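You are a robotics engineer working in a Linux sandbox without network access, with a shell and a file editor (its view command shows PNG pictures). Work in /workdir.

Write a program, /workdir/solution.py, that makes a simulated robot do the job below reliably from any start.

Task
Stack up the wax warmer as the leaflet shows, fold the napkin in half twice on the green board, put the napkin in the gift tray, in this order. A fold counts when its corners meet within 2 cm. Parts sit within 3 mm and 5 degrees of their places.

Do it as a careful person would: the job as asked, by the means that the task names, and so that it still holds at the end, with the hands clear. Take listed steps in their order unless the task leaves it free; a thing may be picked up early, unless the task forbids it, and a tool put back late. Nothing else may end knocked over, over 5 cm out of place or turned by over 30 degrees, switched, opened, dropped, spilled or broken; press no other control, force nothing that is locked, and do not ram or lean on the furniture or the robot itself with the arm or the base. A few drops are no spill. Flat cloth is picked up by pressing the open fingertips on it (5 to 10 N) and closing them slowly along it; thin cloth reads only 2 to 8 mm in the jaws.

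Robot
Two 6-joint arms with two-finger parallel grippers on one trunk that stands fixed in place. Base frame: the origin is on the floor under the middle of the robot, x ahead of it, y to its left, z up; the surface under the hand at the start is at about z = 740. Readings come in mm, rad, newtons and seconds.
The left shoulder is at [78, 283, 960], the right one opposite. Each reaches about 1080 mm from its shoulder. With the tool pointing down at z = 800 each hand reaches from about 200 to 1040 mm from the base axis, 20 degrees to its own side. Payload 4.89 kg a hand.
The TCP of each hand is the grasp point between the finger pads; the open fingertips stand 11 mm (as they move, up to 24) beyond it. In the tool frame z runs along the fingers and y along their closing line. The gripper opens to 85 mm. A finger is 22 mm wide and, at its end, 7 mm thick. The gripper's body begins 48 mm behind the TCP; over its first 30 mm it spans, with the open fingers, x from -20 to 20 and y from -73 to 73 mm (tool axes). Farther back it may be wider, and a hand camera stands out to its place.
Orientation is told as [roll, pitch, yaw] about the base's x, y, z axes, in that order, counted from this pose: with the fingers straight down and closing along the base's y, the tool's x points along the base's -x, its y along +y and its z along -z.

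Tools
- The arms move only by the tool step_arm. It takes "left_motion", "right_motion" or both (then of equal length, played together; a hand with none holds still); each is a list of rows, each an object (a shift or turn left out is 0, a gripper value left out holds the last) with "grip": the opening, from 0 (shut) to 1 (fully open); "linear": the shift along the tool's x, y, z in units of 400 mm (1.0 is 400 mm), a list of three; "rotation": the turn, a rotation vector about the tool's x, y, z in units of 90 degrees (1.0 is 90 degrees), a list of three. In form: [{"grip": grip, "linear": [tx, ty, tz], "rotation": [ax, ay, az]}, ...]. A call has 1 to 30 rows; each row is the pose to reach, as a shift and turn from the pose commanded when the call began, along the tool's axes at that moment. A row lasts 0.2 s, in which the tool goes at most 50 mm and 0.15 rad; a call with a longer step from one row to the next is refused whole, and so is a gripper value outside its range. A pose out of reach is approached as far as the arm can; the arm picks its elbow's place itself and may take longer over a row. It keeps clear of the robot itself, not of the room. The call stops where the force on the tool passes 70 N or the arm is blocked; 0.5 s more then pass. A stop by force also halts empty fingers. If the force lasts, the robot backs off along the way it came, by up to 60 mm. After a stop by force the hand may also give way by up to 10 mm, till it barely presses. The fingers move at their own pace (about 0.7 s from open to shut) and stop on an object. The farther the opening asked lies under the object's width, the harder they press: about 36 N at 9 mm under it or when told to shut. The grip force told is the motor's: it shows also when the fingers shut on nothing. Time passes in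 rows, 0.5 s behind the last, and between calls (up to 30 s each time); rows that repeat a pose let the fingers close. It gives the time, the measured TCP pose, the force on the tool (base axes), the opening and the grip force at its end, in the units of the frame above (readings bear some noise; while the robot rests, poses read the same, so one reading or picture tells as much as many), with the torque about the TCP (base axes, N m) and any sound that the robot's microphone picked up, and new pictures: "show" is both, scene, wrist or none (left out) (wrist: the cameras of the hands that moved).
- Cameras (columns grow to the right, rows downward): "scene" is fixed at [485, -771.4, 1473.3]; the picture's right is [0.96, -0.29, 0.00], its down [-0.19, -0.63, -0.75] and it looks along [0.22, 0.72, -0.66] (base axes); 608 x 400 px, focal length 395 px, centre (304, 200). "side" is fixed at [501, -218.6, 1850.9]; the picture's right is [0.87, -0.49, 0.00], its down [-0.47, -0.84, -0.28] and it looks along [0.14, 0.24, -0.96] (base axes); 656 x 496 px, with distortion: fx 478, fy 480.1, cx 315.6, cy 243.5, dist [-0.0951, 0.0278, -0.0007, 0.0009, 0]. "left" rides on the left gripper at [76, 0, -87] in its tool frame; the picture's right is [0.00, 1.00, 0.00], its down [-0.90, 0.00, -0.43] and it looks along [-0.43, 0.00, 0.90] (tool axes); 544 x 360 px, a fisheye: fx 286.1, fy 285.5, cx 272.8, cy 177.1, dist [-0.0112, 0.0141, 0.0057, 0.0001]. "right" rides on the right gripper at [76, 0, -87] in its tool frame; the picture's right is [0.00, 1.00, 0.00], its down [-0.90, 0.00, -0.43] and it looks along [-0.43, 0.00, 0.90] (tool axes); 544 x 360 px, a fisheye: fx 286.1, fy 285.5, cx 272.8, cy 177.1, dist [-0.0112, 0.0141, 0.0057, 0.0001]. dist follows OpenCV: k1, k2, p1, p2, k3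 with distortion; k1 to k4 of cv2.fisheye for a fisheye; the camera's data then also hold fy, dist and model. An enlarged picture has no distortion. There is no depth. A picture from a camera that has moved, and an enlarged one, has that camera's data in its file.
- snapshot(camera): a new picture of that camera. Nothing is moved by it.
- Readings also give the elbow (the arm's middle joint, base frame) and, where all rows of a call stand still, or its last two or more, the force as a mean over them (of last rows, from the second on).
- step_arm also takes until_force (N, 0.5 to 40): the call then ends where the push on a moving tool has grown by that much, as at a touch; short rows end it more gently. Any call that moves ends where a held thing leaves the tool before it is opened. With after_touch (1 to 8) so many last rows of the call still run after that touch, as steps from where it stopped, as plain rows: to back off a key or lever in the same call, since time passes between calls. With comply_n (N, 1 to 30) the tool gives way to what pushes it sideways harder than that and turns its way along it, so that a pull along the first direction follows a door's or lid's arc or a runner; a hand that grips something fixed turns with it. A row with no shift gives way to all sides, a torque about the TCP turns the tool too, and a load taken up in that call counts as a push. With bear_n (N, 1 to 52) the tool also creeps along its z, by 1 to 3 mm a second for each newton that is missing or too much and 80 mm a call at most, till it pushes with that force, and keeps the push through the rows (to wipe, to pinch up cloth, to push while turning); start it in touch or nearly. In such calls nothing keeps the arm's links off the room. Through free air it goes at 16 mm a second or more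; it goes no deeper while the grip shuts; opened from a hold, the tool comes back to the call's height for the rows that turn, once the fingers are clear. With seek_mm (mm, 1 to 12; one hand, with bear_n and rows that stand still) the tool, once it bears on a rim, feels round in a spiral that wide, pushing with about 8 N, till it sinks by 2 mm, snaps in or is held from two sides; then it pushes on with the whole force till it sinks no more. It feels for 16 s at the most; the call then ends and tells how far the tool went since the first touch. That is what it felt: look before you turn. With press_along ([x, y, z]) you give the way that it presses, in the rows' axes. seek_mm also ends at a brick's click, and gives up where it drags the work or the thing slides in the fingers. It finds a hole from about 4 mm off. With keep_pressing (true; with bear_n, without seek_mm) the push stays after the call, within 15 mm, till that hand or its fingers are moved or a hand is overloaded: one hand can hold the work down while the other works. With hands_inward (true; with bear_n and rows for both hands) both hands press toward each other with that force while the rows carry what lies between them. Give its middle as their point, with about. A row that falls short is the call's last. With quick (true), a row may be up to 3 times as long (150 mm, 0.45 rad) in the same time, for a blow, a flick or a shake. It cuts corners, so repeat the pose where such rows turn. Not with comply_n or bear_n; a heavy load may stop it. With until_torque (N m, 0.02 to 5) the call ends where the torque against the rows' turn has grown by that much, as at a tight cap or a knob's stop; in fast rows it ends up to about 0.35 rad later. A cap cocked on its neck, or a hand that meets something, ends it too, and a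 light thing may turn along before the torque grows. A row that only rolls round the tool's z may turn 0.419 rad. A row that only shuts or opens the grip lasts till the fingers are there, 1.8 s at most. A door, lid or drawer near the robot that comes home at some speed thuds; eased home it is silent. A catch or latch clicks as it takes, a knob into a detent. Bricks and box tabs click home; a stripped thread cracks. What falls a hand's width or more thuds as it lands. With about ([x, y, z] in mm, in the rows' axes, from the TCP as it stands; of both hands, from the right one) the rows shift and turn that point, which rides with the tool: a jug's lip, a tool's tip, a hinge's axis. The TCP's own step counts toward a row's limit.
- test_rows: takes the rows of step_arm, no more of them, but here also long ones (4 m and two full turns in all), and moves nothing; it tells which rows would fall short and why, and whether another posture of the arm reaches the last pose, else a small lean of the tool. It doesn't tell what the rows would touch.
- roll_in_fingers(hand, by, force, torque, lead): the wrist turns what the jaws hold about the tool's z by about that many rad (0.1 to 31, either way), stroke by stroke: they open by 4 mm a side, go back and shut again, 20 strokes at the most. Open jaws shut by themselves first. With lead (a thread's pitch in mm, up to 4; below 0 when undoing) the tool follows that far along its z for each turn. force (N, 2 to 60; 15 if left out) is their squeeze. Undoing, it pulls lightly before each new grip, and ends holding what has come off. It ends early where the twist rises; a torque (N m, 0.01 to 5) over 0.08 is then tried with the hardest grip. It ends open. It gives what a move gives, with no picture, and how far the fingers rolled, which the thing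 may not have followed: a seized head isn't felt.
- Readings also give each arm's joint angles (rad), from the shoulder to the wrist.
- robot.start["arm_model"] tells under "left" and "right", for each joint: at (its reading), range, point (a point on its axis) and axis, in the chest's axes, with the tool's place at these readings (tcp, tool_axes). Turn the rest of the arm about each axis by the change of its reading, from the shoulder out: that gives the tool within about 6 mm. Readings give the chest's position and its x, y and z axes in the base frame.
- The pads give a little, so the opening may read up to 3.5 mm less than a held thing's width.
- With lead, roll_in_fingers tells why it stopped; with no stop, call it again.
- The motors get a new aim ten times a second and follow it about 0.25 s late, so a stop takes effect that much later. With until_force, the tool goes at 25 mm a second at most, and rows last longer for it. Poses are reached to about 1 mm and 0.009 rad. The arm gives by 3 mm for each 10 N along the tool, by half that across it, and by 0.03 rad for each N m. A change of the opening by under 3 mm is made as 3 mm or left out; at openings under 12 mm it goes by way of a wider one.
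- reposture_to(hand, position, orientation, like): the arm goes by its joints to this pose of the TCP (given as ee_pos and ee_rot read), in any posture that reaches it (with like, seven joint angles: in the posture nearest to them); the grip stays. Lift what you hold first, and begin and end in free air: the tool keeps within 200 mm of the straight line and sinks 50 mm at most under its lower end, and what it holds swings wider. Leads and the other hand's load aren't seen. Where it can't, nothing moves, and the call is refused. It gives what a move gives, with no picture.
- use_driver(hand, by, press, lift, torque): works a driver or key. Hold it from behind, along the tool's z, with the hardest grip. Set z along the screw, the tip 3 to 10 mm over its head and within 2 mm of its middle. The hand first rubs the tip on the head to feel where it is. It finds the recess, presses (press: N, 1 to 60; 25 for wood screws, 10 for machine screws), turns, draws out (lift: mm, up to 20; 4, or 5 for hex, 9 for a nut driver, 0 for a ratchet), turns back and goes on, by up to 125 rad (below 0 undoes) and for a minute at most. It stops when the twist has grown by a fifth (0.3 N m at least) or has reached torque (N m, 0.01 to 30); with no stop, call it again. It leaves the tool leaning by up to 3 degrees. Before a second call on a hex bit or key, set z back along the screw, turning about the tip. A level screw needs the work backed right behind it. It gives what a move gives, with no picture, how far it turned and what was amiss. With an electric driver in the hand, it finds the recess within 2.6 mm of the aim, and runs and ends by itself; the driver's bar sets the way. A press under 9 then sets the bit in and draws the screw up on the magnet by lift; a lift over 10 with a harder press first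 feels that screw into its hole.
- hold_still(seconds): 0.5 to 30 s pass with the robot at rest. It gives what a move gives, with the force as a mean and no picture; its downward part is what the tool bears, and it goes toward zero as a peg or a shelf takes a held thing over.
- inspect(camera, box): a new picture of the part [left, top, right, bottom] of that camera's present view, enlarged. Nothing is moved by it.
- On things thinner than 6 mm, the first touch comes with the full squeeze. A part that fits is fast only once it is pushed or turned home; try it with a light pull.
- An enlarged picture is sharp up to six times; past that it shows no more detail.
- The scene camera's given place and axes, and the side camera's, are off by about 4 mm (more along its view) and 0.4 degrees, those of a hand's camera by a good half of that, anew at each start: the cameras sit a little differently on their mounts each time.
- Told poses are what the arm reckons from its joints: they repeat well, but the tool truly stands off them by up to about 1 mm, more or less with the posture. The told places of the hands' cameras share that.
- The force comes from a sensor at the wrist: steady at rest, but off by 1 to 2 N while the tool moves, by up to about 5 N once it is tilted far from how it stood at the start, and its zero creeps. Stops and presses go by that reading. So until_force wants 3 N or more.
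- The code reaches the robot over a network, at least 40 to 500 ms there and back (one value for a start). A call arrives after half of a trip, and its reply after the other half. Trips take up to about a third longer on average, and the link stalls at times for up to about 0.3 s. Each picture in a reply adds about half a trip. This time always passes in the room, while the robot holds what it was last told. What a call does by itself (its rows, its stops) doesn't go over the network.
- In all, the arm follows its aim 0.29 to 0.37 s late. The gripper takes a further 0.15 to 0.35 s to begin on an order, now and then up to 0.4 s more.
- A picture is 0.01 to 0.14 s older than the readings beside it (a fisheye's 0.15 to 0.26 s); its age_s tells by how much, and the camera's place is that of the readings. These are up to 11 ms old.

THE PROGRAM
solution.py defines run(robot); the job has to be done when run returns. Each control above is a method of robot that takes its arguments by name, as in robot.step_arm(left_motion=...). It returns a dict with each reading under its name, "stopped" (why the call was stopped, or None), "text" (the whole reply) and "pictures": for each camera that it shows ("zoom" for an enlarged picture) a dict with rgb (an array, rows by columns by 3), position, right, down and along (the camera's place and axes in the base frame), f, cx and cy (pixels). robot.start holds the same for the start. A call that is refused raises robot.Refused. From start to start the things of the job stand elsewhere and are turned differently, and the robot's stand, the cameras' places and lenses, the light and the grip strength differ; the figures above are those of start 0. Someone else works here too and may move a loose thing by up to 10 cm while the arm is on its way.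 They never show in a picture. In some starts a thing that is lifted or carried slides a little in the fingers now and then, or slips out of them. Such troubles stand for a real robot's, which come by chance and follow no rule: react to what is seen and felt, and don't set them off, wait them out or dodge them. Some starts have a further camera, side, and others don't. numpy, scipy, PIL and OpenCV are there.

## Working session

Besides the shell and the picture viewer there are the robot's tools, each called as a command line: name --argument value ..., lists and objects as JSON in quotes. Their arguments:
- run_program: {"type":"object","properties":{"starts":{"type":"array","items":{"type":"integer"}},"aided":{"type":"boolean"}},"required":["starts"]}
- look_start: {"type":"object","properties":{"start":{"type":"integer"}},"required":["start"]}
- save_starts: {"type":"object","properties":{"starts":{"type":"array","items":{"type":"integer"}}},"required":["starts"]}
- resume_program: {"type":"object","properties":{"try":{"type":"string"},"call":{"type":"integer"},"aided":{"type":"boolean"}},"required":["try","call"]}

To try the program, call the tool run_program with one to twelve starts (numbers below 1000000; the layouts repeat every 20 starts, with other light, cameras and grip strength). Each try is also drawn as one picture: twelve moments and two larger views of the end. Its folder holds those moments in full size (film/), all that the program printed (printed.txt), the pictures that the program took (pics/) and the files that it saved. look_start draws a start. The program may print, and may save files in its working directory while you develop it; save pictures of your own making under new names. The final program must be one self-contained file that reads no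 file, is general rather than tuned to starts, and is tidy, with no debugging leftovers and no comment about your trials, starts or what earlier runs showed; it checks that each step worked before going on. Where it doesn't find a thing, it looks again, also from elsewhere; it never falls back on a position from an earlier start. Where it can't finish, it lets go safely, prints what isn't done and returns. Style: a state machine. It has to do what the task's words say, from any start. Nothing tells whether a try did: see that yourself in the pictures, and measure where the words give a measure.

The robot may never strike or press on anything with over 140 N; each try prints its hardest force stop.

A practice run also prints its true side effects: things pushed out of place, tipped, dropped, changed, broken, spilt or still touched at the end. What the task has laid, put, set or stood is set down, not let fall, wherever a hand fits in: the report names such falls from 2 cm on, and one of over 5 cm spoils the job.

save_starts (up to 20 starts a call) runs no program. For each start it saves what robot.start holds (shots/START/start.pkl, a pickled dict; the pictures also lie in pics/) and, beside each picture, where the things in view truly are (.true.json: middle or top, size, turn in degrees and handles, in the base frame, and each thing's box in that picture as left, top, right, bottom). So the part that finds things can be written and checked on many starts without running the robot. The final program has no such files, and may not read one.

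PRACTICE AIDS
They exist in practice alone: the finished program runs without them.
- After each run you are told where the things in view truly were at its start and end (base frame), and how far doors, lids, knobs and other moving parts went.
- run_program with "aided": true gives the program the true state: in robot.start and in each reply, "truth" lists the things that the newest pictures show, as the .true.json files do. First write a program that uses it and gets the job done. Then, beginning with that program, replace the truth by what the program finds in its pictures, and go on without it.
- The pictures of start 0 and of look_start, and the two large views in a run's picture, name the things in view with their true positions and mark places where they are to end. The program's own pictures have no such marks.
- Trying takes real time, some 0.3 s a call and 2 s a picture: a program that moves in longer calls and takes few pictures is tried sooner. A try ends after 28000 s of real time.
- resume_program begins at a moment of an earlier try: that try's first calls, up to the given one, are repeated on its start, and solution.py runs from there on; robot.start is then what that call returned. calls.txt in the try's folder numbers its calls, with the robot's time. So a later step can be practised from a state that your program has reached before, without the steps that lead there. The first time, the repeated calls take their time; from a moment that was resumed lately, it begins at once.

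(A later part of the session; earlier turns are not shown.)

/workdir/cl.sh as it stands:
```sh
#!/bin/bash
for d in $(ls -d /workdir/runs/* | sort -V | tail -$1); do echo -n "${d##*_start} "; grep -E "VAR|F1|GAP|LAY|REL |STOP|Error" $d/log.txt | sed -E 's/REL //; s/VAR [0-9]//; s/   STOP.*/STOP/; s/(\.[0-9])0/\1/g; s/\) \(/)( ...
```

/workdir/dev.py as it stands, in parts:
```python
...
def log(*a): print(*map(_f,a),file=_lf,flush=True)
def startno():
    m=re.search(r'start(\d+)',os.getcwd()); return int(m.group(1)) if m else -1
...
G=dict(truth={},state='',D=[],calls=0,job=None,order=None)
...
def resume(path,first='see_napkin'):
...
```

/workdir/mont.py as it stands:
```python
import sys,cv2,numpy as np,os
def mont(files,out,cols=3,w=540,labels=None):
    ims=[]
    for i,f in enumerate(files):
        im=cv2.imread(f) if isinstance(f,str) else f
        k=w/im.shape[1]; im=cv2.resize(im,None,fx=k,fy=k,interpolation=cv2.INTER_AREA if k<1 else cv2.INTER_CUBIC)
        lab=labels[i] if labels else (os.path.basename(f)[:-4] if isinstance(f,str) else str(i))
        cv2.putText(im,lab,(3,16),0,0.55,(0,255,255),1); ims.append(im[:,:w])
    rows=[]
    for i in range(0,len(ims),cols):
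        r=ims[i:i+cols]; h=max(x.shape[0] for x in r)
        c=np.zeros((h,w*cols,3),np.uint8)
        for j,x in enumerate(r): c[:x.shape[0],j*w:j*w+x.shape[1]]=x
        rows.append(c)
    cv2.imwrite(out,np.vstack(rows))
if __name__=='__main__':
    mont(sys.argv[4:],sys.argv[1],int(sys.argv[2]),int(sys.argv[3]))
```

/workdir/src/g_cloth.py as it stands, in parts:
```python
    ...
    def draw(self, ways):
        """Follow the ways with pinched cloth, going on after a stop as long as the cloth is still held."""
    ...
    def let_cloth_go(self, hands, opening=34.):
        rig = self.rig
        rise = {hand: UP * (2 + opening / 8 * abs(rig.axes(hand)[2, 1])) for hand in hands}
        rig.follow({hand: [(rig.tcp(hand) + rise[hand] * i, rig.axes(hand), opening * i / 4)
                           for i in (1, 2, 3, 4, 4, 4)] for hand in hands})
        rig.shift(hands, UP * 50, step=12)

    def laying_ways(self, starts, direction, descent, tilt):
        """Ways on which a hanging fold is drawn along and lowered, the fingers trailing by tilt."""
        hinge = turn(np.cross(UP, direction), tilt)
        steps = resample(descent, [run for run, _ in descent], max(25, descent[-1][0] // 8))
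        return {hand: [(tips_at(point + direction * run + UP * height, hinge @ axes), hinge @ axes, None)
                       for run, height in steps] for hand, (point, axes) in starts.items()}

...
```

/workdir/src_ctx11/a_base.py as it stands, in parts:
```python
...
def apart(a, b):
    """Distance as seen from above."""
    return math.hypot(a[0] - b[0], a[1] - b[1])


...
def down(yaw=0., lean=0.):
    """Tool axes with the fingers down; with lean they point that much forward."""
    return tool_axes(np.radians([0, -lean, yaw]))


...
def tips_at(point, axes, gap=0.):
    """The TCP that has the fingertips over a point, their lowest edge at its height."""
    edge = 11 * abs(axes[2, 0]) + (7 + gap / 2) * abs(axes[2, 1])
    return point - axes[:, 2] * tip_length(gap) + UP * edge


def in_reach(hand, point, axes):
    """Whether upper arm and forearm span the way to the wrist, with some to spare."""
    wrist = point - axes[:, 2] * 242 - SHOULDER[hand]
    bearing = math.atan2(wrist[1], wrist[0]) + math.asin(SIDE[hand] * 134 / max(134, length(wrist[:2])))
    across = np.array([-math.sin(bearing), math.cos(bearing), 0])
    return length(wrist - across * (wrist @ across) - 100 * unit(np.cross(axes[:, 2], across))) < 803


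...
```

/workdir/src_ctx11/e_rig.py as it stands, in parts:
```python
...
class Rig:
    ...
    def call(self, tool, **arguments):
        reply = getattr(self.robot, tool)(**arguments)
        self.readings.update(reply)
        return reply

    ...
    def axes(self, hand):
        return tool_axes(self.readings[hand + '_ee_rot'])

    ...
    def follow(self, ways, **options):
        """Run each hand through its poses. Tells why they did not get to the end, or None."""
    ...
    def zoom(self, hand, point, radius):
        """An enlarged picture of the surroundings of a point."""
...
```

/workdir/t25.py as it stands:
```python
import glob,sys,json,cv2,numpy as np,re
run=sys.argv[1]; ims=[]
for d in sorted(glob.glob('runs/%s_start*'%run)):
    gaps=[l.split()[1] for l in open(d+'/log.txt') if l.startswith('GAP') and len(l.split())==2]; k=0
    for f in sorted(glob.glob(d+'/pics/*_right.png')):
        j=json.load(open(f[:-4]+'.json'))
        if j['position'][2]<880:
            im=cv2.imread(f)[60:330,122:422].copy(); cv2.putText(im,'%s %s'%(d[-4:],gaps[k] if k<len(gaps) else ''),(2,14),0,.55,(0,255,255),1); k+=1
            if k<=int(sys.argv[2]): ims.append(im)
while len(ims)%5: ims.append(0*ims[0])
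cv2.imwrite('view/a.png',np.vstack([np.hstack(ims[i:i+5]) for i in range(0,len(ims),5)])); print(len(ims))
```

run_program --starts '[1142,1151,1154,1149,1140,1143,1145,1146]' --aided true

```text
start 1142: the program ran to its end; ended at 396 s after 185 calls; force stops 0; side effects: none; picture: runs/106_start1142/film.png
truly, at the start (base frame, mm): warmer foot middle [743.0, 181.0, 750.0], turned 16.0 degrees; tealight cup middle [598.0, 156.0, 749.0], turned 165.0 degrees; tealight middle [848.0, 404.0, 756.0], turned -18.0 degrees; warmer sleeve middle [710.0, 287.0, 775.0], turned -91.0 degrees; copper collar middle [896.0, 222.0, 749.0], turned 101.0 degrees; melting dish middle [928.0, 312.0, 750.0], turned 38.0 degrees; wax tart middle [628.0, 260.0, 748.0], turned 148.0 degrees; pierced dome middle [624.0, 411.0, 760.0], turned 13.0 degrees; napkin middle [749.0, -82.0, 744.0], its own corners [[588.0, 46.0, 745.0], [619.0, -233.0, 745.0], [902.0, -206.0, 745.0], [870.0, 74.0, 745.0]], 100% lying open; green board top [760.0, -70.0, 744.0], turned -90.0 degrees; gift tray top [684.0, -377.0, 745.0], turned -92.0 degrees; gift tray middle [684.0, -377.0, 751.0], turned -92.0 degrees
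truly, at the end (base frame, mm): warmer foot middle [743.0, 181.0, 750.0], turned 16.0 degrees; tealight cup middle [598.0, 156.0, 749.0], turned 165.0 degrees; tealight middle [848.0, 404.0, 756.0], turned -18.0 degrees; warmer sleeve middle [710.0, 287.0, 775.0], turned -91.0 degrees; copper collar middle [896.0, 222.0, 749.0], turned 101.0 degrees; melting dish middle [928.0, 312.0, 750.0], turned 38.0 degrees; wax tart middle [628.0, 260.0, 748.0], turned 148.0 degrees; pierced dome middle [624.0, 411.0, 760.0], turned 13.0 degrees; napkin middle [689.0, -373.0, 748.0], its own corners [[623.0, -297.0, 748.0], [626.0, -303.0, 746.0], [638.0, -296.0, 746.0], [633.0, -296.0, 748.0]], 28% lying open; green board top [760.0, -70.0, 744.0], turned -90.0 degrees; gift tray top [684.0, -377.0, 745.0], turned -92.0 degrees; gift tray middle [684.0, -377.0, 751.0], turned -92.0 degrees; wax tablet middle [755.0, 670.0, 789.0], turned -82.0 degrees
Done: stack the wax warmer
Done: fold the napkin twice
Done: put the napkin in the gift tray

start 1151: the program ran to its end; ended at 378 s after 183 calls; force stops 0; side effects: none; picture: runs/106_start1151/film.png
truly, at the start (base frame, mm): warmer foot middle [735.0, 266.0, 750.0], turned 47.0 degrees; tealight cup middle [675.0, 430.0, 749.0], turned -20.0 degrees; tealight middle [937.0, 512.0, 756.0], turned 103.0 degrees; warmer sleeve middle [665.0, 515.0, 775.0], turned -119.0 degrees; copper collar middle [874.0, 277.0, 749.0], turned 70.0 degrees; melting dish middle [787.0, 411.0, 750.0], turned -56.0 degrees; wax tart middle [609.0, 394.0, 748.0], turned 169.0 degrees; pierced dome middle [900.0, 426.0, 760.0], turned -139.0 degrees; napkin middle [732.0, 6.0, 744.0], its own corners [[588.0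, 154.0, 745.0], [584.0, -128.0, 745.0], [868.0, -137.0, 745.0], [871.0, 145.0, 745.0]], 100% lying open; green board top [760.0, 30.0, 744.0], turned -90.0 degrees; gift tray top [743.0, -293.0, 745.0], turned -94.0 degrees; gift tray middle [743.0, -293.0, 751.0], turned -94.0 degrees
truly, at the end (base frame, mm): warmer foot middle [735.0, 266.0, 750.0], turned 47.0 degrees; tealight cup middle [675.0, 430.0, 749.0], turned -20.0 degrees; tealight middle [937.0, 512.0, 756.0], turned 103.0 degrees; warmer sleeve middle [665.0, 515.0, 775.0], turned -119.0 degrees; copper collar middle [874.0, 277.0, 749.0], turned 70.0 degrees; melting dish middle [787.0, 411.0, 750.0], turned -56.0 degrees; wax tart middle [609.0, 394.0, 748.0], turned 169.0 degrees; pierced dome middle [900.0, 426.0, 760.0], turned -139.0 degrees; napkin middle [745.0, -292.0, 748.0], its own corners [[683.0, -214.0, 749.0], [685.0, -219.0, 746.0], [696.0, -215.0, 746.0], [692.0, -215.0, 747.0]], 27% lying open; green board top [760.0, 30.0, 744.0], turned -90.0 degrees; gift tray top [743.0, -294.0, 745.0], turned -94.0 degrees; gift tray middle [743.0, -294.0, 751.0], turned -94.0 degrees
Done: stack the wax warmer
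Done: fold the napkin twice
Done: put the napkin in the gift tray

start 1154: the program ran to its end; ended at 353 s after 183 calls; force stops 0; side effects: none; picture: runs/106_start1154/film.png
truly, at the start (base frame, mm): warmer foot middle [737.0, 162.0, 750.0], turned 81.0 degrees; tealight cup middle [613.0, 452.0, 749.0], turned 75.0 degrees; tealight middle [766.0, 309.0, 756.0], turned 24.0 degrees; warmer sleeve middle [699.0, 422.0, 775.0], turned 98.0 degrees; copper collar middle [596.0, 174.0, 749.0], turned -145.0 degrees; melting dish middle [835.0, 428.0, 750.0], turned 110.0 degrees; wax tart middle [662.0, 325.0, 748.0], turned -92.0 degrees; pierced dome middle [852.0, 287.0, 760.0], turned -63.0 degrees; napkin middle [694.0, -66.0, 744.0], its own corners [[545.0, 76.0, 745.0], [551.0, -205.0, 745.0], [835.0, -203.0, 745.0], [828.0, 78.0, 745.0]], 100% lying open; green board top [710.0, -70.0, 744.0], turned -90.0 degrees; gift tray top [761.0, -380.0, 745.0], turned -94.0 degrees; gift tray middle [761.0, -380.0, 751.0], turned -94.0 degrees; wax tablet middle [705.0, 670.0, 789.0], turned -82.0 degrees
truly, at the end (base frame, mm): warmer foot middle [737.0, 162.0, 750.0], turned 81.0 degrees; tealight cup middle [613.0, 452.0, 749.0], turned 75.0 degrees; tealight middle [766.0, 309.0, 756.0], turned 24.0 degrees; warmer sleeve middle [699.0, 422.0, 775.0], turned 98.0 degrees; copper collar middle [596.0, 174.0, 749.0], turned -145.0 degrees; melting dish middle [835.0, 428.0, 750.0], turned 110.0 degrees; wax tart middle [662.0, 325.0, 748.0], turned -92.0 degrees; pierced dome middle [852.0, 287.0, 760.0], turned -63.0 degrees; napkin middle [774.0, -375.0, 748.0], its own corners [[710.0, -296.0, 746.0], [728.0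, -299.0, 746.0], [740.0, -292.0, 746.0], [725.0, -290.0, 746.0]], 29% lying open; green board top [710.0, -70.0, 744.0], turned -90.0 degrees; gift tray top [761.0, -380.0, 745.0], turned -94.0 degrees; gift tray middle [761.0, -380.0, 751.0], turned -94.0 degrees; wax tablet middle [705.0, 670.0, 789.0], turned -82.0 degrees; folded class t-shirt middle [752.0, 677.0, 771.0], turned -89.0 degrees; folded class t-shirt middle [744.0, 669.0, 750.0], turned -91.0 degrees
Done: stack the wax warmer
Done: fold the napkin twice
Done: put the napkin in the gift tray

start 1149: the program ran to its end; ended at 339 s after 184 calls; force stops 0; side effects: none; picture: runs/106_start1149/film.png
truly, at the start (base frame, mm): warmer foot middle [758.0, 332.0, 750.0], turned -146.0 degrees; tealight cup middle [597.0, 308.0, 749.0], turned -103.0 degrees; tealight middle [688.0, 456.0, 756.0], turned -16.0 degrees; warmer sleeve middle [623.0, 563.0, 775.0], turned -122.0 degrees; copper collar middle [879.0, 326.0, 749.0], turned 35.0 degrees; melting dish middle [920.0, 452.0, 750.0], turned -92.0 degrees; wax tart middle [628.0, 374.0, 748.0], turned 144.0 degrees; pierced dome middle [803.0, 498.0, 760.0], turned 72.0 degrees; napkin middle [762.0, 63.0, 744.0], its own corners [[623.0, 215.0, 745.0], [610.0, -66.0, 745.0], [893.0, -84.0, 745.0], [906.0, 198.0, 745.0]], 100% lying open; green board top [760.0, 80.0, 744.0], turned -90.0 degrees; gift tray top [696.0, -245.0, 745.0], turned -94.0 degrees; gift tray middle [696.0, -245.0, 751.0], turned -94.0 degrees
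truly, at the end (base frame, mm): warmer foot middle [758.0, 332.0, 750.0], turned -146.0 degrees; tealight cup middle [597.0, 308.0, 749.0], turned -103.0 degrees; tealight middle [688.0, 456.0, 756.0], turned -16.0 degrees; warmer sleeve middle [623.0, 563.0, 775.0], turned -122.0 degrees; copper collar middle [879.0, 326.0, 749.0], turned 35.0 degrees; melting dish middle [920.0, 452.0, 750.0], turned -92.0 degrees; wax tart middle [628.0, 374.0, 748.0], turned 144.0 degrees; pierced dome middle [803.0, 498.0, 760.0], turned 72.0 degrees; napkin middle [692.0, -242.0, 748.0], its own corners [[627.0, -166.0, 748.0], [630.0, -170.0, 746.0], [640.0, -166.0, 747.0], [635.0, -165.0, 748.0]], 28% lying open; green board top [760.0, 80.0, 744.0], turned -90.0 degrees; gift tray top [696.0, -245.0, 745.0], turned -94.0 degrees; gift tray middle [696.0, -245.0, 751.0], turned -94.0 degrees
Done: stack the wax warmer
Done: fold the napkin twice
Done: put the napkin in the gift tray

start 1140: the program ran to its end; ended at 422 s after 183 calls; force stops 0; side effects: none; picture: runs/106_start1140/film.png
truly, at the start (base frame, mm): warmer foot middle [702.0, 433.0, 750.0], turned 111.0 degrees; tealight cup middle [564.0, 177.0, 749.0], turned 138.0 degrees; tealight middle [778.0, 253.0, 756.0], turned -109.0 degrees; warmer sleeve middle [638.0, 257.0, 775.0], turned 92.0 degrees; copper collar middle [695.0, 149.0, 749.0], turned 168.0 degrees; melting dish middle [902.0, 403.0, 750.0], turned 56.0 degrees; wax tart middle [555.0, 357.0, 748.0], turned -51.0 degrees; pierced dome middle [906.0, 193.0, 760.0], turned -110.0 degrees; napkin middle [685.0, -92.0, 744.0], its own corners [[536.0, 50.0, 745.0], [542.0, -231.0, 745.0], [826.0, -229.0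, 745.0], [819.0, 52.0, 745.0]], 100% lying open; green board top [710.0, -70.0, 744.0], turned -90.0 degrees; gift tray top [711.0, -386.0, 745.0], turned -88.0 degrees; gift tray middle [711.0, -386.0, 751.0], turned -88.0 degrees; wax tablet middle [705.0, 670.0, 789.0], turned -82.0 degrees; folded class t-shirt middle [752.0, 677.0, 771.0], turned -89.0 degrees; folded class t-shirt middle [744.0, 669.0, 750.0], turned -91.0 degrees
truly, at the end (base frame, mm): warmer foot middle [703.0, 433.0, 750.0], turned 111.0 degrees; tealight cup middle [564.0, 177.0, 749.0], turned 138.0 degrees; tealight middle [778.0, 253.0, 756.0], turned -109.0 degrees; warmer sleeve middle [638.0, 257.0, 775.0], turned 92.0 degrees; copper collar middle [695.0, 149.0, 749.0], turned 168.0 degrees; melting dish middle [902.0, 403.0, 750.0], turned 56.0 degrees; wax tart middle [555.0, 357.0, 748.0], turned -51.0 degrees; pierced dome middle [906.0, 193.0, 760.0], turned -110.0 degrees; napkin middle [713.0, -393.0, 748.0], its own corners [[641.0, -319.0, 746.0], [660.0, -319.0, 746.0], [668.0, -317.0, 746.0], [649.0, -318.0, 746.0]], 28% lying open; green board top [710.0, -70.0, 744.0], turned -90.0 degrees; gift tray top [711.0, -386.0, 745.0], turned -88.0 degrees; gift tray middle [711.0, -386.0, 751.0], turned -88.0 degrees; wax tablet middle [705.0, 670.0, 789.0], turned -82.0 degrees; folded class t-shirt middle [752.0, 677.0, 771.0], turned -89.0 degrees; folded class t-shirt middle [744.0, 669.0, 750.0], turned -91.0 degrees
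Done: stack the wax warmer
Done: fold the napkin twice
Done: put the napkin in the gift tray

start 1143: the program ran to its end; ended at 352 s after 183 calls; force stops 0; side effects: none; picture: runs/106_start1143/film.png
truly, at the start (base frame, mm): warmer foot middle [571.0, 376.0, 750.0], turned 90.0 degrees; tealight cup middle [702.0, 510.0, 749.0], turned -157.0 degrees; tealight middle [561.0, 591.0, 756.0], turned 104.0 degrees; warmer sleeve middle [860.0, 506.0, 775.0], turned -115.0 degrees; copper collar middle [678.0, 359.0, 749.0], turned -174.0 degrees; melting dish middle [797.0, 358.0, 750.0], turned -168.0 degrees; wax tart middle [631.0, 508.0, 748.0], turned -3.0 degrees; pierced dome middle [765.0, 609.0, 760.0], turned 167.0 degrees; napkin middle [693.0, 104.0, 744.0], its own corners [[541.0, 243.0, 745.0], [553.0, -38.0, 745.0], [837.0, -30.0, 745.0], [824.0, 251.0, 745.0]], 100% lying open; green board top [710.0, 80.0, 744.0], turned -90.0 degrees; gift tray top [722.0, -231.0, 745.0], turned -90.0 degrees; wax tablet middle [705.0, 820.0, 789.0], turned -82.0 degrees; gift tray middle [722.0, -231.0, 751.0], turned -90.0 degrees; folded class t-shirt middle [752.0, 827.0, 771.0], turned -89.0 degrees
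truly, at the end (base frame, mm): warmer foot middle [572.0, 376.0, 750.0], turned 90.0 degrees; tealight cup middle [702.0, 510.0, 749.0], turned -157.0 degrees; tealight middle [561.0, 591.0, 756.0], turned 104.0 degrees; warmer sleeve middle [860.0, 506.0, 775.0], turned -115.0 degrees; copper collar middle [678.0, 359.0, 749.0], turned -174.0 degrees; melting dish middle [797.0, 358.0, 750.0], turned -168.0 degrees; wax tart middle [631.0, 508.0, 748.0], turned -3.0 degrees; pierced dome middle [765.0, 609.0, 760.0], turned 167.0 degrees; napkin middle [726.0, -229.0, 748.0], its own corners [[658.0, -156.0, 748.0], [662.0, -160.0, 746.0], [670.0, -157.0, 747.0], [667.0, -156.0, 748.0]], 27% lying open; green board top [710.0, 80.0, 744.0], turned -90.0 degrees; gift tray top [722.0, -230.0, 745.0], turned -90.0 degrees; gift tray middle [722.0, -230.0, 751.0], turned -90.0 degrees
Done: stack the wax warmer
Done: fold the napkin twice
Done: put the napkin in the gift tray

start 1145: the program ran to its end; ended at 342 s after 183 calls; force stops 0; side effects: none; picture: runs/106_start1145/film.png
truly, at the start (base frame, mm): warmer foot middle [593.0, 191.0, 750.0], turned -23.0 degrees; tealight cup middle [488.0, 136.0, 749.0], turned 76.0 degrees; tealight middle [547.0, 314.0, 756.0], turned 45.0 degrees; warmer sleeve middle [652.0, 431.0, 775.0], turned 28.0 degrees; copper collar middle [773.0, 224.0, 749.0], turned -44.0 degrees; melting dish middle [819.0, 115.0, 750.0], turned -3.0 degrees; wax tart middle [730.0, 115.0, 748.0], turned -89.0 degrees; pierced dome middle [810.0, 401.0, 760.0], turned -162.0 degrees; napkin middle [630.0, -131.0, 744.0], its own corners [[488.0, 18.0, 745.0], [481.0, -263.0, 745.0], [764.0, -275.0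, 745.0], [771.0, 6.0, 745.0]], 100% lying open; green board top [660.0, -120.0, 744.0], turned -90.0 degrees; gift tray top [609.0, -428.0, 745.0], turned -96.0 degrees; gift tray middle [609.0, -428.0, 751.0], turned -96.0 degrees; warmer leaflet middle [1022.0, 144.0, 873.0], turned -93.0 degrees; wax tablet middle [655.0, 620.0, 789.0], turned -82.0 degrees; folded class t-shirt middle [702.0, 627.0, 771.0], turned -89.0 degrees; folded class t-shirt middle [694.0, 619.0, 750.0], turned -91.0 degrees
truly, at the end (base frame, mm): warmer foot middle [593.0, 191.0, 750.0], turned -23.0 degrees; tealight cup middle [488.0, 136.0, 749.0], turned 76.0 degrees; tealight middle [547.0, 314.0, 756.0], turned 45.0 degrees; warmer sleeve middle [652.0, 431.0, 775.0], turned 28.0 degrees; copper collar middle [773.0, 224.0, 749.0], turned -44.0 degrees; melting dish middle [819.0, 115.0, 750.0], turned -3.0 degrees; wax tart middle [730.0, 115.0, 748.0], turned -89.0 degrees; pierced dome middle [810.0, 401.0, 760.0], turned -162.0 degrees; napkin middle [611.0, -426.0, 748.0], its own corners [[551.0, -346.0, 748.0], [553.0, -351.0, 746.0], [562.0, -349.0, 746.0], [560.0, -347.0, 748.0]], 28% lying open; green board top [660.0, -120.0, 744.0], turned -90.0 degrees; gift tray top [609.0, -428.0, 745.0], turned -96.0 degrees; gift tray middle [609.0, -428.0, 751.0], turned -96.0 degrees; wax tablet middle [655.0, 620.0, 789.0], turned -82.0 degrees; folded class t-shirt middle [702.0, 627.0, 771.0], turned -89.0 degrees; folded class t-shirt middle [694.0, 619.0, 750.0], turned -91.0 degrees
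Done: stack the wax warmer
Done: fold the napkin twice
Done: put the napkin in the gift tray

start 1146: the program ran to its end; ended at 338 s after 183 calls; force stops 0; side effects: none; picture: runs/106_start1146/film.png
truly, at the start (base frame, mm): warmer foot middle [709.0, 308.0, 750.0], turned -37.0 degrees; tealight cup middle [599.0, 502.0, 749.0], turned -176.0 degrees; tealight middle [584.0, 269.0, 756.0], turned 93.0 degrees; warmer sleeve middle [700.0, 556.0, 775.0], turned -8.0 degrees; copper collar middle [850.0, 349.0, 749.0], turned -26.0 degrees; melting dish middle [605.0, 421.0, 750.0], turned -99.0 degrees; wax tart middle [778.0, 411.0, 748.0], turned 89.0 degrees; pierced dome middle [831.0, 536.0, 760.0], turned 85.0 degrees; napkin middle [736.0, 24.0, 744.0], its own corners [[586.0, 165.0, 745.0], [594.0, -116.0, 745.0], [878.0, -112.0, 745.0], [869.0, 169.0, 745.0]], 100% lying open; green board top [710.0, 30.0, 744.0], turned -90.0 degrees; gift tray top [684.0, -283.0, 745.0], turned -83.0 degrees; gift tray middle [684.0, -283.0, 751.0], turned -83.0 degrees
truly, at the end (base frame, mm): warmer foot middle [709.0, 308.0, 750.0], turned -37.0 degrees; tealight cup middle [599.0, 502.0, 749.0], turned -176.0 degrees; tealight middle [584.0, 269.0, 756.0], turned 93.0 degrees; warmer sleeve middle [700.0, 556.0, 775.0], turned -8.0 degrees; copper collar middle [850.0, 349.0, 749.0], turned -26.0 degrees; melting dish middle [605.0, 421.0, 750.0], turned -99.0 degrees; wax tart middle [778.0, 411.0, 748.0], turned 89.0 degrees; pierced dome middle [831.0, 536.0, 760.0], turned 85.0 degrees; napkin middle [686.0, -284.0, 748.0], its own corners [[610.0, -218.0, 749.0], [614.0, -222.0, 746.0], [624.0, -216.0, 746.0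], [619.0, -217.0, 747.0]], 28% lying open; green board top [710.0, 30.0, 744.0], turned -90.0 degrees; gift tray top [684.0, -283.0, 745.0], turned -83.0 degrees; gift tray middle [684.0, -283.0, 751.0], turned -83.0 degrees
Done: stack the wax warmer
Done: fold the napkin twice
Done: put the napkin in the gift tray
```

```bash
cd /workdir; bash cl.sh 8 500; python3 t25.py 106 3
```

```text
1140 g1.9 1.9|F1 (-6,3)(0,2)|g5.3 5.3|(-8,1)(37,-10)(29,-14)=46|(-7,1)(31,-8)(23,-12)=39|g2.4|x (-7,2)(31,-7)(23,-10)=39|T(-8,-1)(19,1)(11,-1)=27|T(-8,-1)(19,1)(11,-1)=27|
1142 g2.0 2.0|F1 (-4,3)(-1,3)|g2.4 4.8|(-10,-1)(11,-2)(-2,-15)=21|(-10,-2)(6,0)(-6,-11)=16|g1.6|x (-11,0)(6,0)(-7,-12)=18|T(-10,-1)(5,0)(-7,-7)=15|T(-10,-1)(5,0)(-7,-7)=15|
1143 g2.0 2.0|F1 (-5,3)(-1,3)|g2.3 5.9|(-13,-3)(6,-4)(-4,-14)=19|(-9,-1)(3,-1)(-7,-10)=13|g2.3|x (-10,0)(3,-2)(-7,-11)=13|T(-9,0)(3,-1)(-5,-4)=12|T(-9,0)(3,-1)(-5,-4)=12|
1145 g2.0 2.0|F1 (-6,4)(-2,2)|g2.3 4.0|(-12,-2)(6,-4)(-4,-13)=18|(-10,-1)(2,-1)(-8,-9)=13|g2.3|x (-11,1)(2,-2)(-8,-9)=13|T(-9,1)(2,-2)(-7,-4)=11|T(-9,1)(2,-2)(-7,-4)=11|
1146 g5.5 2.0|F1 (-7,3)(-1,2)|g4.9 5.2|(-14,-3)(8,-3)(-5,-14)=22|(-11,-1)(5,0)(-8,-8)=16|g2.3|x (-12,1)(5,0)(-8,-9)=17|T(-9,-1)(5,1)(-5,-5)=14|T(-9,-1)(5,1)(-5,-5)=14|
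1149 g2.1 2.1|F1 (-4,2)(-1,3)|g2.9 3.6|(-11,-2)(8,-4)(-3,-14)=19|(-10,-2)(5,-1)(-6,-10)=15|g2.3|x (-11,-1)(5,-2)(-6,-11)=16|T(-8,-1)(5,-1)(-5,-5)=13|T(-8,-1)(5,-1)(-5,-5)=13|
1151 g1.9 1.9|F1 (-7,4)(-1,3)|g2.4 4.8|(-14,-2)(9,-3)(-4,-14)=23|(-10,-1)(5,0)(-7,-9)=15|g2.4|x (-11,2)(5,1)(-8,-9)=16|T(-9,1)(4,0)(-7,-4)=13|T(-9,1)(4,0)(-7,-4)=13|
1154 g2.0 3.6|F1 (-5,2)(0,3)|g7.5 5.2|(-9,-1)(28,-7)(19,-16)=37|(-7,2)(20,-3)(10,-11)=27|g1.6|x (-7,2)(20,-3)(10,-11)=27|T(-15,-6)(15,-2)(3,-9)=30|T(-15,-6)(15,-2)(3,-9)=30|
10
```

View /workdir/view/a.png

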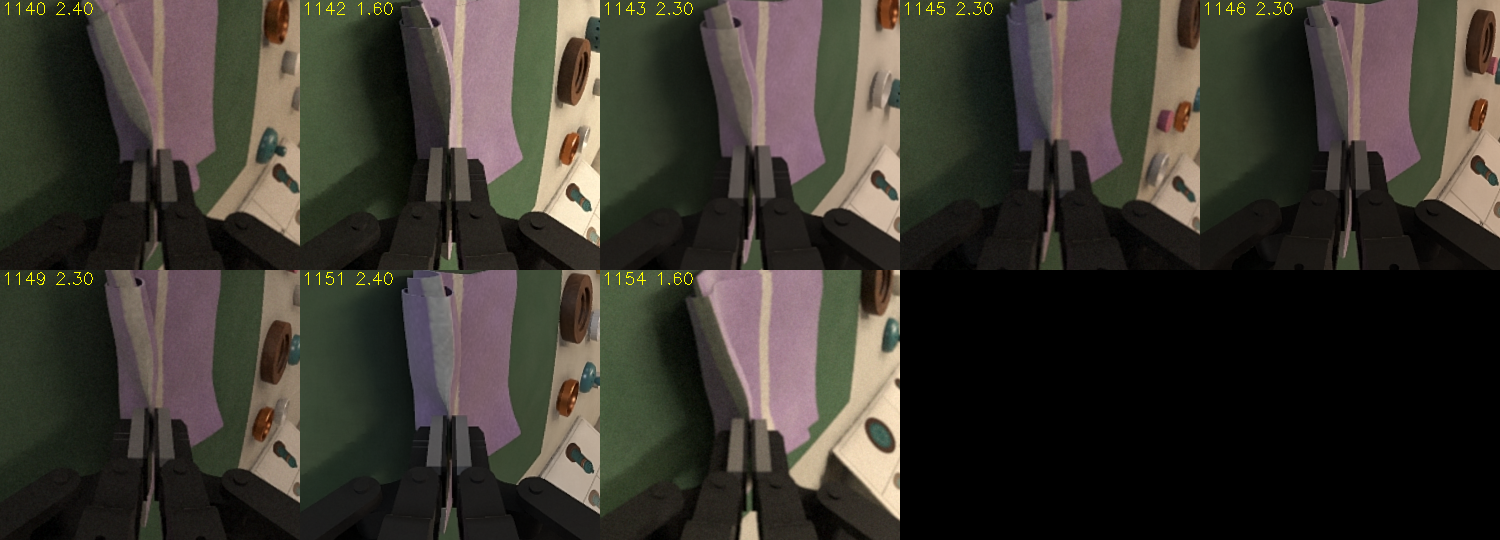

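```bash
cd /workdir; cat t23.py; cat t24.py; grep -E "outline napkin|^second|^smooth|^first" runs/106_start1140/log.txt runs/106_start1154/log.txt | cut -c10-; python3 t24.py 105 106; python3 t23.py 106
```

```text
import glob,pickle,sys
exec(''.join(open(f).read() for f in sorted(glob.glob('/workdir/src/*.py'))))
rows=[]
for d in sorted(glob.glob('runs/%s*'%sys.argv[1])):
    D=pickle.load(open(d+'/data.pkl','rb')); E=[e for e in D if e['tag'].startswith(('see_napkin','check_tray'))][2::2]; ims=[]
    for e in (E[:4]+E[-1:]):
        c=Camera(); c.mount,c.table_colour=e['cam']; P=dict(e['pic']); P['rgb']=cv2.imdecode(P['rgb'],1); v=View(P,*e['pose'],e['gap'],c)
        g=plane(at(e['truth']['napkin']['centre'],747),110,110,1.1)
        ims.append(v.sample(v.picture['rgb'],v.project(g))[::-1,::-1,::-1].copy())
    cv2.putText(ims[0],d[-4:],(5,15),0,.5,(0,255,255)); rows.append(np.vstack((ims+[0*ims[0]]*5)[:5]))
cv2.imwrite('view/q.png',np.hstack(rows))
import glob,pickle,sys,re
exec(''.join(open(f).read() for f in sorted(glob.glob('/workdir/src/*.py'))))
for d in sum([sorted(glob.glob('runs/%s_*'%a)) for a in sys.argv[1:]],[]):
    D=pickle.load(open(d+'/data.pkl','rb')); E=[e for e in D if e['tag'].startswith('see_napkin')]
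    L=open(d+'/log.txt').read()
    E=[e for e in E if np.ptp(np.array(e['truth']['napkin']['own_corners'])[:,0])<100 and np.ptp(np.array(e['truth']['napkin']['own_corners'])[:,1])>200][-2:]
    V=[]
    for e in E:
        c=Camera(); c.mount,c.table_colour=e['cam']; P=dict(e['pic']); P['rgb']=cv2.imdecode(P['rgb'],1); V.append(View(P,*e['pose'],e['gap'],c))
    t=E[0]['truth']['napkin']; C=np.array(t['own_corners'],float)
    z=float(re.search(r'outline board napkin \([-\d.]+,[-\d.]+,([\d.]+)',L).group(1))
    flat=FlatMap(V,at(t['centre'],z+2),260); s=flat.outline('napkin'); out=[]
    for end in (1,-1):
        o=s.ahead*end; p0=s.centre+o*(s.size[0]/2-20); p=flat.onto_stripe(p0,s.left); out.append((p-C.mean(0))@s.left); out.append((p-p0)@s.left)
    near=p-s.ahead*(s.edge(p,-s.ahead,(-20,20))-19)
    print(d[-4:],'far %.1f(%.1f) near %.1f(%.1f)'%tuple(out),'inset N %.1f F %.1f'%((near-C[:2].mean(0))@s.ahead,(near-C[2:].mean(0))@s.ahead),re.findall(r'GAP (.*)',L)[1],re.findall(r'REL see (.*?) max',L)[0])
start1140/log.txt:   outline napkin (683.3,-95.8,746.2) (293.6,286.6) 0.21
start1140/log.txt:first_fold #0 t111 c61
start1140/log.txt:   outline napkin (622.3,-86.0,746.2) (148.5,290.6) 0.23
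start1140/log.txt:second_fold #0 t183 c85
start1140/log.txt:   outline napkin (722.9,-81.9,746.2) (175.0,143.0) 0.00
start1140/log.txt:smooth_on_board #0 t250 c110
start1140/log.txt:   outline napkin (723.0,-92.6,746.2) (169.8,143.5) -5.31
start1140/log.txt:   outline napkin (711.1,-390.2,750.2) (167.0,143.0) 0.00
start1140/log.txt:   outline napkin (712.6,-394.6,750.2) (160.5,143.8) -7.48
start1154/log.txt:   outline napkin (692.0,-66.5,744.9) (292.0,287.0) 0.00
start1154/log.txt:first_fold #0 t89 c61
start1154/log.txt:   outline napkin (620.7,-80.0,744.9) (149.6,291.5) -0.21
start1154/log.txt:second_fold #0 t148 c85
start1154/log.txt:   outline napkin (768.7,-76.8,744.9) (166.8,143.4) 0.43
start1154/log.txt:smooth_on_board #0 t210 c110
start1154/log.txt:   outline napkin (771.8,-90.1,744.9) (159.8,143.8) -6.15
start1154/log.txt:   outline napkin (757.5,-368.5,748.9) (165.7,151.2) -4.44
start1154/log.txt:   outline napkin (771.3,-379.1,748.9) (159.4,149.5) -14.42
1142 far -10.0(-3.6) near -5.7(0.6) inset N 14.9 F 12.4 2.40 5.20 (-9,0) (9,-3) (-1,-14)
1144 far -8.2(-3.7) near -4.8(-0.3) inset N 15.0 F 11.5 4.80 5.60 (-11,-1) (6,-3) (-5,-13)
1149 far -8.3(-2.8) near -5.7(-0.2) inset N 17.5 F 13.0 2.30 6.80 (-12,-2) (8,-4) (-2,-12)
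1151 far -9.9(-4.9) near -5.1(-0.0) inset N 13.4 F 11.5 2.40 5.30 (-10,-2) (5,-7) (-4,-15)
1153 far -10.7(-3.7) near -6.8(0.2) inset N 13.5 F 10.5 3.90 4.70 (-12,-3) (6,-2) (-5,-12)
1154 far -7.4(-4.3) near -3.1(0.1) inset N 13.0 F 10.5 2.90 4.00 (-14,-2) (2,-4) (-8,-13)
1156 far -8.0(-3.7) near -3.6(0.7) inset N 15.0 F 12.0 2.30 6.40 (-11,-3) (8,-3) (-3,-14)
1157 far -9.9(-3.4) near -7.2(-0.7) inset N 14.6 F 10.1 2.40 4.10 (-13,-4) (6,-4) (-4,-14)
1140 far -11.2(-4.2) near -7.3(-0.3) inset N 14.0 F 11.0 5.30 5.30 (-8,1) (37,-10) (29,-14)
1142 far -11.0(-4.4) near -6.6(-0.0) inset N 14.4 F 12.0 2.40 4.80 (-10,-1) (11,-2) (-2,-15)
1143 far -8.2(-4.3) near -4.3(-0.4) inset N 14.1 F 11.0 2.30 5.90 (-13,-3) (6,-4) (-4,-14)
1145 far -9.5(-3.5) near -6.5(-0.5) inset N 14.5 F 10.5 2.30 4.00 (-12,-2) (6,-4) (-4,-13)
1146 far -6.8(-3.5) near -4.8(-1.5) inset N 15.0 F 11.0 4.90 5.20 (-14,-3) (8,-3) (-5,-14)
1149 far -9.3(-4.1) near -5.2(0.0) inset N 15.0 F 12.5 2.90 3.60 (-11,-2) (8,-4) (-3,-14)
1151 far -7.8(-4.3) near -5.2(-1.7) inset N 15.0 F 11.0 2.40 4.80 (-14,-2) (9,-3) (-4,-14)
1154 far -7.8(-4.8) near -3.2(-0.2) inset N 12.5 F 10.0 7.50 5.20 (-9,-1) (28,-7) (19,-16)
```

View /workdir/view/q.png

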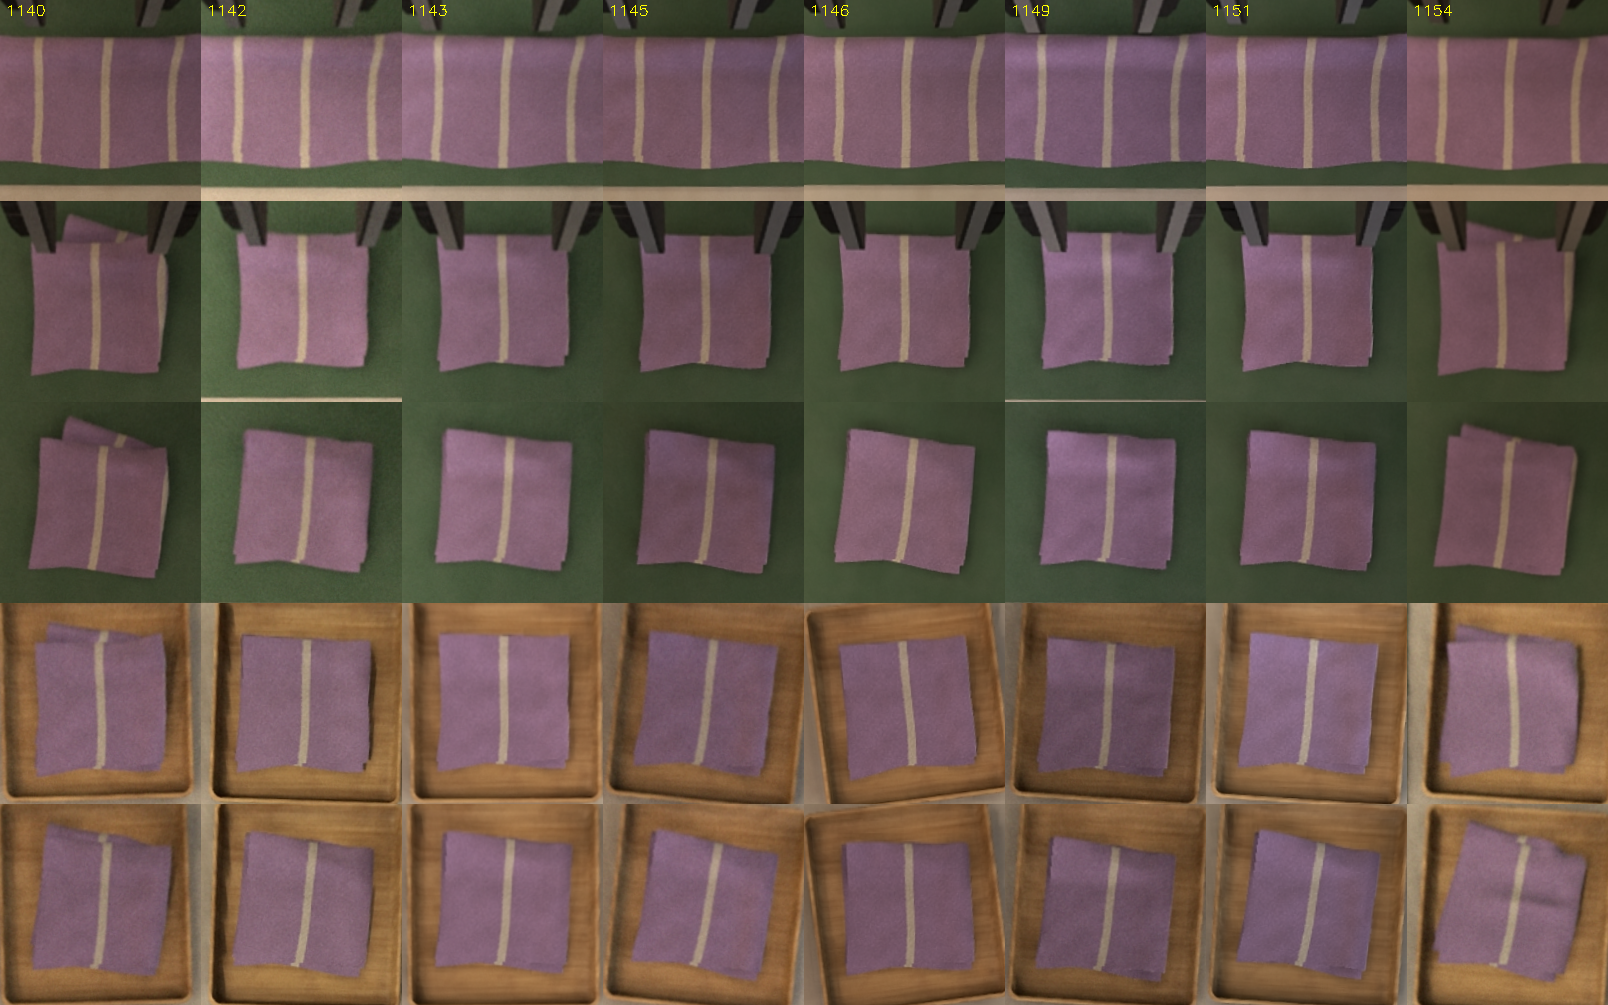

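```bash
cd /workdir; sed -n 86,112p runs/106_start1140/calls.txt | cut -c1-150; sed -n 94,104p runs/106_start1154/calls.txt | cut -c1-100; ls runs/106_start1140/*.pkl; python3 - <<'E'
import json
for f in ('scene','side'):
    import glob
    for g in sorted(glob.glob('/workdir/runs/106_start1140/pics/*%s*.json'%f))[:1]: print(g,open(g).read()[:400])
E
cat zm.sh
```

```text
86 187.5 s step_arm
87 189.2 s step_arm
88 191.4 s step_arm
89 193.9 s step_arm
90 195.7 s step_arm
91 197.7 s step_arm
92 199.8 s step_arm
93 201.9 s step_arm
94 204.0 s step_arm
95 214.1 s step_arm
96 216.4 s step_arm
97 219.1 s step_arm
98 222.2 s step_arm
99 227.3 s step_arm
100 234.3 s step_arm
101 236.6 s step_arm
102 238.6 s step_arm
103 240.9 s step_arm
104 243.8 s step_arm
105 245.2 s step_arm
106 246.7 s hold_still
107 247.2 s snapshot
108 249.1 s step_arm
109 250.4 s hold_still
110 250.9 s snapshot
111 255.3 s step_arm
112 259.5 s step_arm
94 167.8 s step_arm
95 178.2 s step_arm
96 180.2 s step_arm
97 182.5 s step_arm
98 185.5 s step_arm
99 190.7 s step_arm
100 196.5 s step_arm
101 198.5 s step_arm
102 200.3 s step_arm
103 202.3 s step_arm
104 205.1 s step_arm
runs/106_start1140/data.pkl
runs/106_start1140/state103.pkl
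runs/106_start1140/state123.pkl
runs/106_start1140/state152.pkl
runs/106_start1140/state172.pkl
runs/106_start1140/state54.pkl
runs/106_start1140/state76.pkl
/workdir/runs/106_start1140/pics/000_scene.json {"position": [1015.5, 686.9, 1554.7], "right": [-0.823, 0.5681, 0.0], "down": [0.4172, 0.6043, -0.6788], "along": [-0.3856, -0.5587, -0.7343], "f": 380.9, "cx": 304.0, "cy": 200.0, "age_s": 0.093}
/workdir/runs/106_start1140/pics/000_side.json {"position": [463.6, -152.5, 1855.1], "right": [0.8534, -0.5212, 0.0], "down": [-0.5059, -0.8282, -0.2411], "along": [0.1257, 0.2058, -0.9705], "f": 365.9, "cx": 315.6, "cy": 243.5, "fy": 367.5, "dist": [-0.0951, 0.0278, -0.0007, 0.0009, 0], "model": "radial", "age_s": 0.068}
#!/bin/bash
python3 /workdir/mont.py /workdir/view/a.png $2 ${3:-280} $(for d in $(ls -d /workdir/runs/* | sort -V | tail -$1); do ls $d/pics/*zoom.png; done)
```

```bash
cd /workdir; cat > exp15.py <<'E'
def eyes(s,tag):
    rig=s.rig; p=(rig.tcp('left')+rig.tcp('right'))/2; p[2]=815
    for cam in ('scene',):
        P=rig.call('snapshot',camera=cam)['pictures'][cam] if cam not in G else G[cam]; G[cam]=P
        d=np.array([P[k] for k in('right','down','along')])@(p-P['position']); u=np.array([P['cx'],P['cy']])+P['f']*d[:2]/d[2]; h=P['f']*125/d[2]
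        rig.call('inspect',camera=cam,box=[int(x) for x in np.r_[u-h,u+h]])
    rig.call('snapshot',camera='right')
    C=np.array(G['truth']['napkin']['own_corners'],float)[G['order']]
    q=rig.tcp('left')+rig.axes('left')[:,2]*24; I=lambda v:'(%d,%d,%d)'%tuple(np.round(v))
    log('LAY',tag,'y%d h%d'%(q[1],q[2]-745),''.join(I(c-at(q,745)) for c in C),'g',rig.gap('right'),rig.gap('left'))
def from_pinch(name,descent=None,lift=146,stops=(),back=250):
    def step(s):
        rig=s.rig; level=s.board[2]+3
        spots={h:(at(rig.tcp(h)+rig.axes(h)[:,2]*24,level),rig.axes(h)) for h in ('right','left')}
        D=descent or s.SECOND_DESCENT
        half=apart(spots['left'][0],spots['right'][0])/2+1; y=s.tray.centre[1]+back+D[-1][0]; near,far=s.board[0]-85,s.board[0]+85; choices=[]
        for x in np.linspace(np.clip(s.tray.centre[0],near,far),near,12):
            choices.append(s.laying_ways({'right':(at((x+half,y),level-2),down(0,-4)),'left':(at((x-half,y),level-2),down(0,24))},-LEFT,D,30))
        ways=next((w for w in choices if all(in_reach(h,*p[:2]) for h in w for p in w[h])),choices[-1])
        for height,st in ((40,6),(lift,12)):
            rig.go({h:(tips_at(p+UP*height,a),a,None) for h,(p,a) in spots.items()},step=st)
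        if stops: eyes(s,'up')
        rig.go({h:w[0] for h,w in ways.items()},step=12,dwell=4); a=1
        for b in stops:
            if b>a: rig.follow({h:w[a:b] for h,w in ways.items()}); a=b
            eyes(s,str(b))
        s.draw({h:w[a:] for h,w in ways.items()}); s.let_cloth_go(spots); cs(s,'laid')
    f=sorted(glob.glob('/workdir/runs/%s_start%d/state*.pkl'%(name,startno())),key=lambda f:int(f.split('state')[1][:-4]))[1]
    Job.go_on=step; Job.withdraw=lambda s:None; resume(f,'go_on')
E
cat > solution.py <<'E'
import glob,sys
exec(''.join(open(f).read() for f in sorted(glob.glob('/workdir/src/*.py'))))
exec(open('/workdir/dev.py').read())
for _e in (12,14,15): exec(open('/workdir/exp%d.py'%_e).read())
from_pinch('106',stops=(1,4,8,13,18))
E
```

```text
(no output)
```

resume_program --try "106_start1140" --call 95 --aided true

```text
start 1140: the program ran to its end; ended at 250 s after 24 calls; force stops 0; side effects: none; picture: runs/107_start1140/film.png
truly, at the start (base frame, mm): warmer foot middle [702.0, 433.0, 750.0], turned 111.0 degrees; tealight cup middle [564.0, 177.0, 749.0], turned 138.0 degrees; tealight middle [778.0, 253.0, 756.0], turned -109.0 degrees; warmer sleeve middle [638.0, 257.0, 775.0], turned 92.0 degrees; copper collar middle [695.0, 149.0, 749.0], turned 168.0 degrees; melting dish middle [902.0, 403.0, 750.0], turned 56.0 degrees; wax tart middle [555.0, 357.0, 748.0], turned -51.0 degrees; pierced dome middle [906.0, 193.0, 760.0], turned -110.0 degrees; napkin middle [685.0, -92.0, 744.0], its own corners [[536.0, 50.0, 745.0], [542.0, -231.0, 745.0], [826.0, -229.0, 745.0], [819.0, 52.0, 745.0]], 100% lying open; green board top [710.0, -70.0, 744.0], turned -90.0 degrees; gift tray top [711.0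, -386.0, 745.0], turned -88.0 degrees; gift tray middle [711.0, -386.0, 751.0], turned -88.0 degrees; wax tablet middle [705.0, 670.0, 789.0], turned -82.0 degrees; folded class t-shirt middle [752.0, 677.0, 771.0], turned -89.0 degrees; folded class t-shirt middle [744.0, 669.0, 750.0], turned -91.0 degrees
truly, at the end (base frame, mm): warmer foot middle [703.0, 433.0, 750.0], turned 111.0 degrees; tealight cup middle [564.0, 177.0, 749.0], turned 138.0 degrees; tealight middle [778.0, 253.0, 756.0], turned -109.0 degrees; warmer sleeve middle [638.0, 257.0, 775.0], turned 92.0 degrees; copper collar middle [695.0, 149.0, 749.0], turned 168.0 degrees; melting dish middle [902.0, 403.0, 750.0], turned 56.0 degrees; wax tart middle [555.0, 357.0, 748.0], turned -51.0 degrees; pierced dome middle [906.0, 193.0, 760.0], turned -110.0 degrees; napkin middle [715.0, -87.0, 748.0], its own corners [[635.0, -8.0, 745.0], [671.0, -22.0, 745.0], [676.0, -19.0, 745.0], [643.0, -8.0, 745.0]], 30% lying open; green board top [710.0, -70.0, 744.0], turned -90.0 degrees; gift tray top [711.0, -386.0, 745.0], turned -88.0 degrees; gift tray middle [711.0, -386.0, 751.0], turned -88.0 degrees; warmer leaflet middle [1078.0, 149.0, 873.0], turned -89.0 degrees
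Done: stack the wax warmer
NOT DONE: fold the napkin twice
NOT DONE: put the napkin in the gift tray
```

```bash
cd /workdir; d=$(ls -d runs/* | sort -V | tail -1); grep -E "LAY|Err" $d/log.txt; python3 - <<E
import cv2,glob,numpy as np
Z=[cv2.resize(cv2.imread(f),(270,270)) for f in sorted(glob.glob('$d/pics/*zoom.png'))[-6:]]
R=[cv2.imread(f)[30:300,137:407] for f in sorted(glob.glob('$d/pics/*right.png'))[-6:]]
cv2.imwrite('view/a.png',np.vstack([np.hstack(Z),np.hstack(R)]))
E
```

```text
LAY up y-84 h152 (-13,11,22)(-19,11,23)(16,-22,27)(9,-21,30) g 1.90 2.40
LAY 1 y80 h148 (-10,13,18)(-17,15,22)(14,-12,21)(7,-12,23) g 1.90 2.40
LAY 4 y54 h131 (-10,13,1)(-17,14,5)(13,-12,4)(7,-12,6) g 1.90 2.40
LAY 8 y20 h121 (-9,37,0)(-16,37,0)(12,3,0)(7,1,0) g 1.90 2.40
LAY 13 y-22 h102 (-14,56,0)(-21,55,0)(15,41,0)(13,35,0) g 1.90 2.40
LAY 18 y-66 h73 (-16,90,0)(-24,89,0)(16,75,0)(13,70,-1) g 1.90 2.40
LAY laid (-8,0)(33,-11)(28,-14)=42 @-8
```

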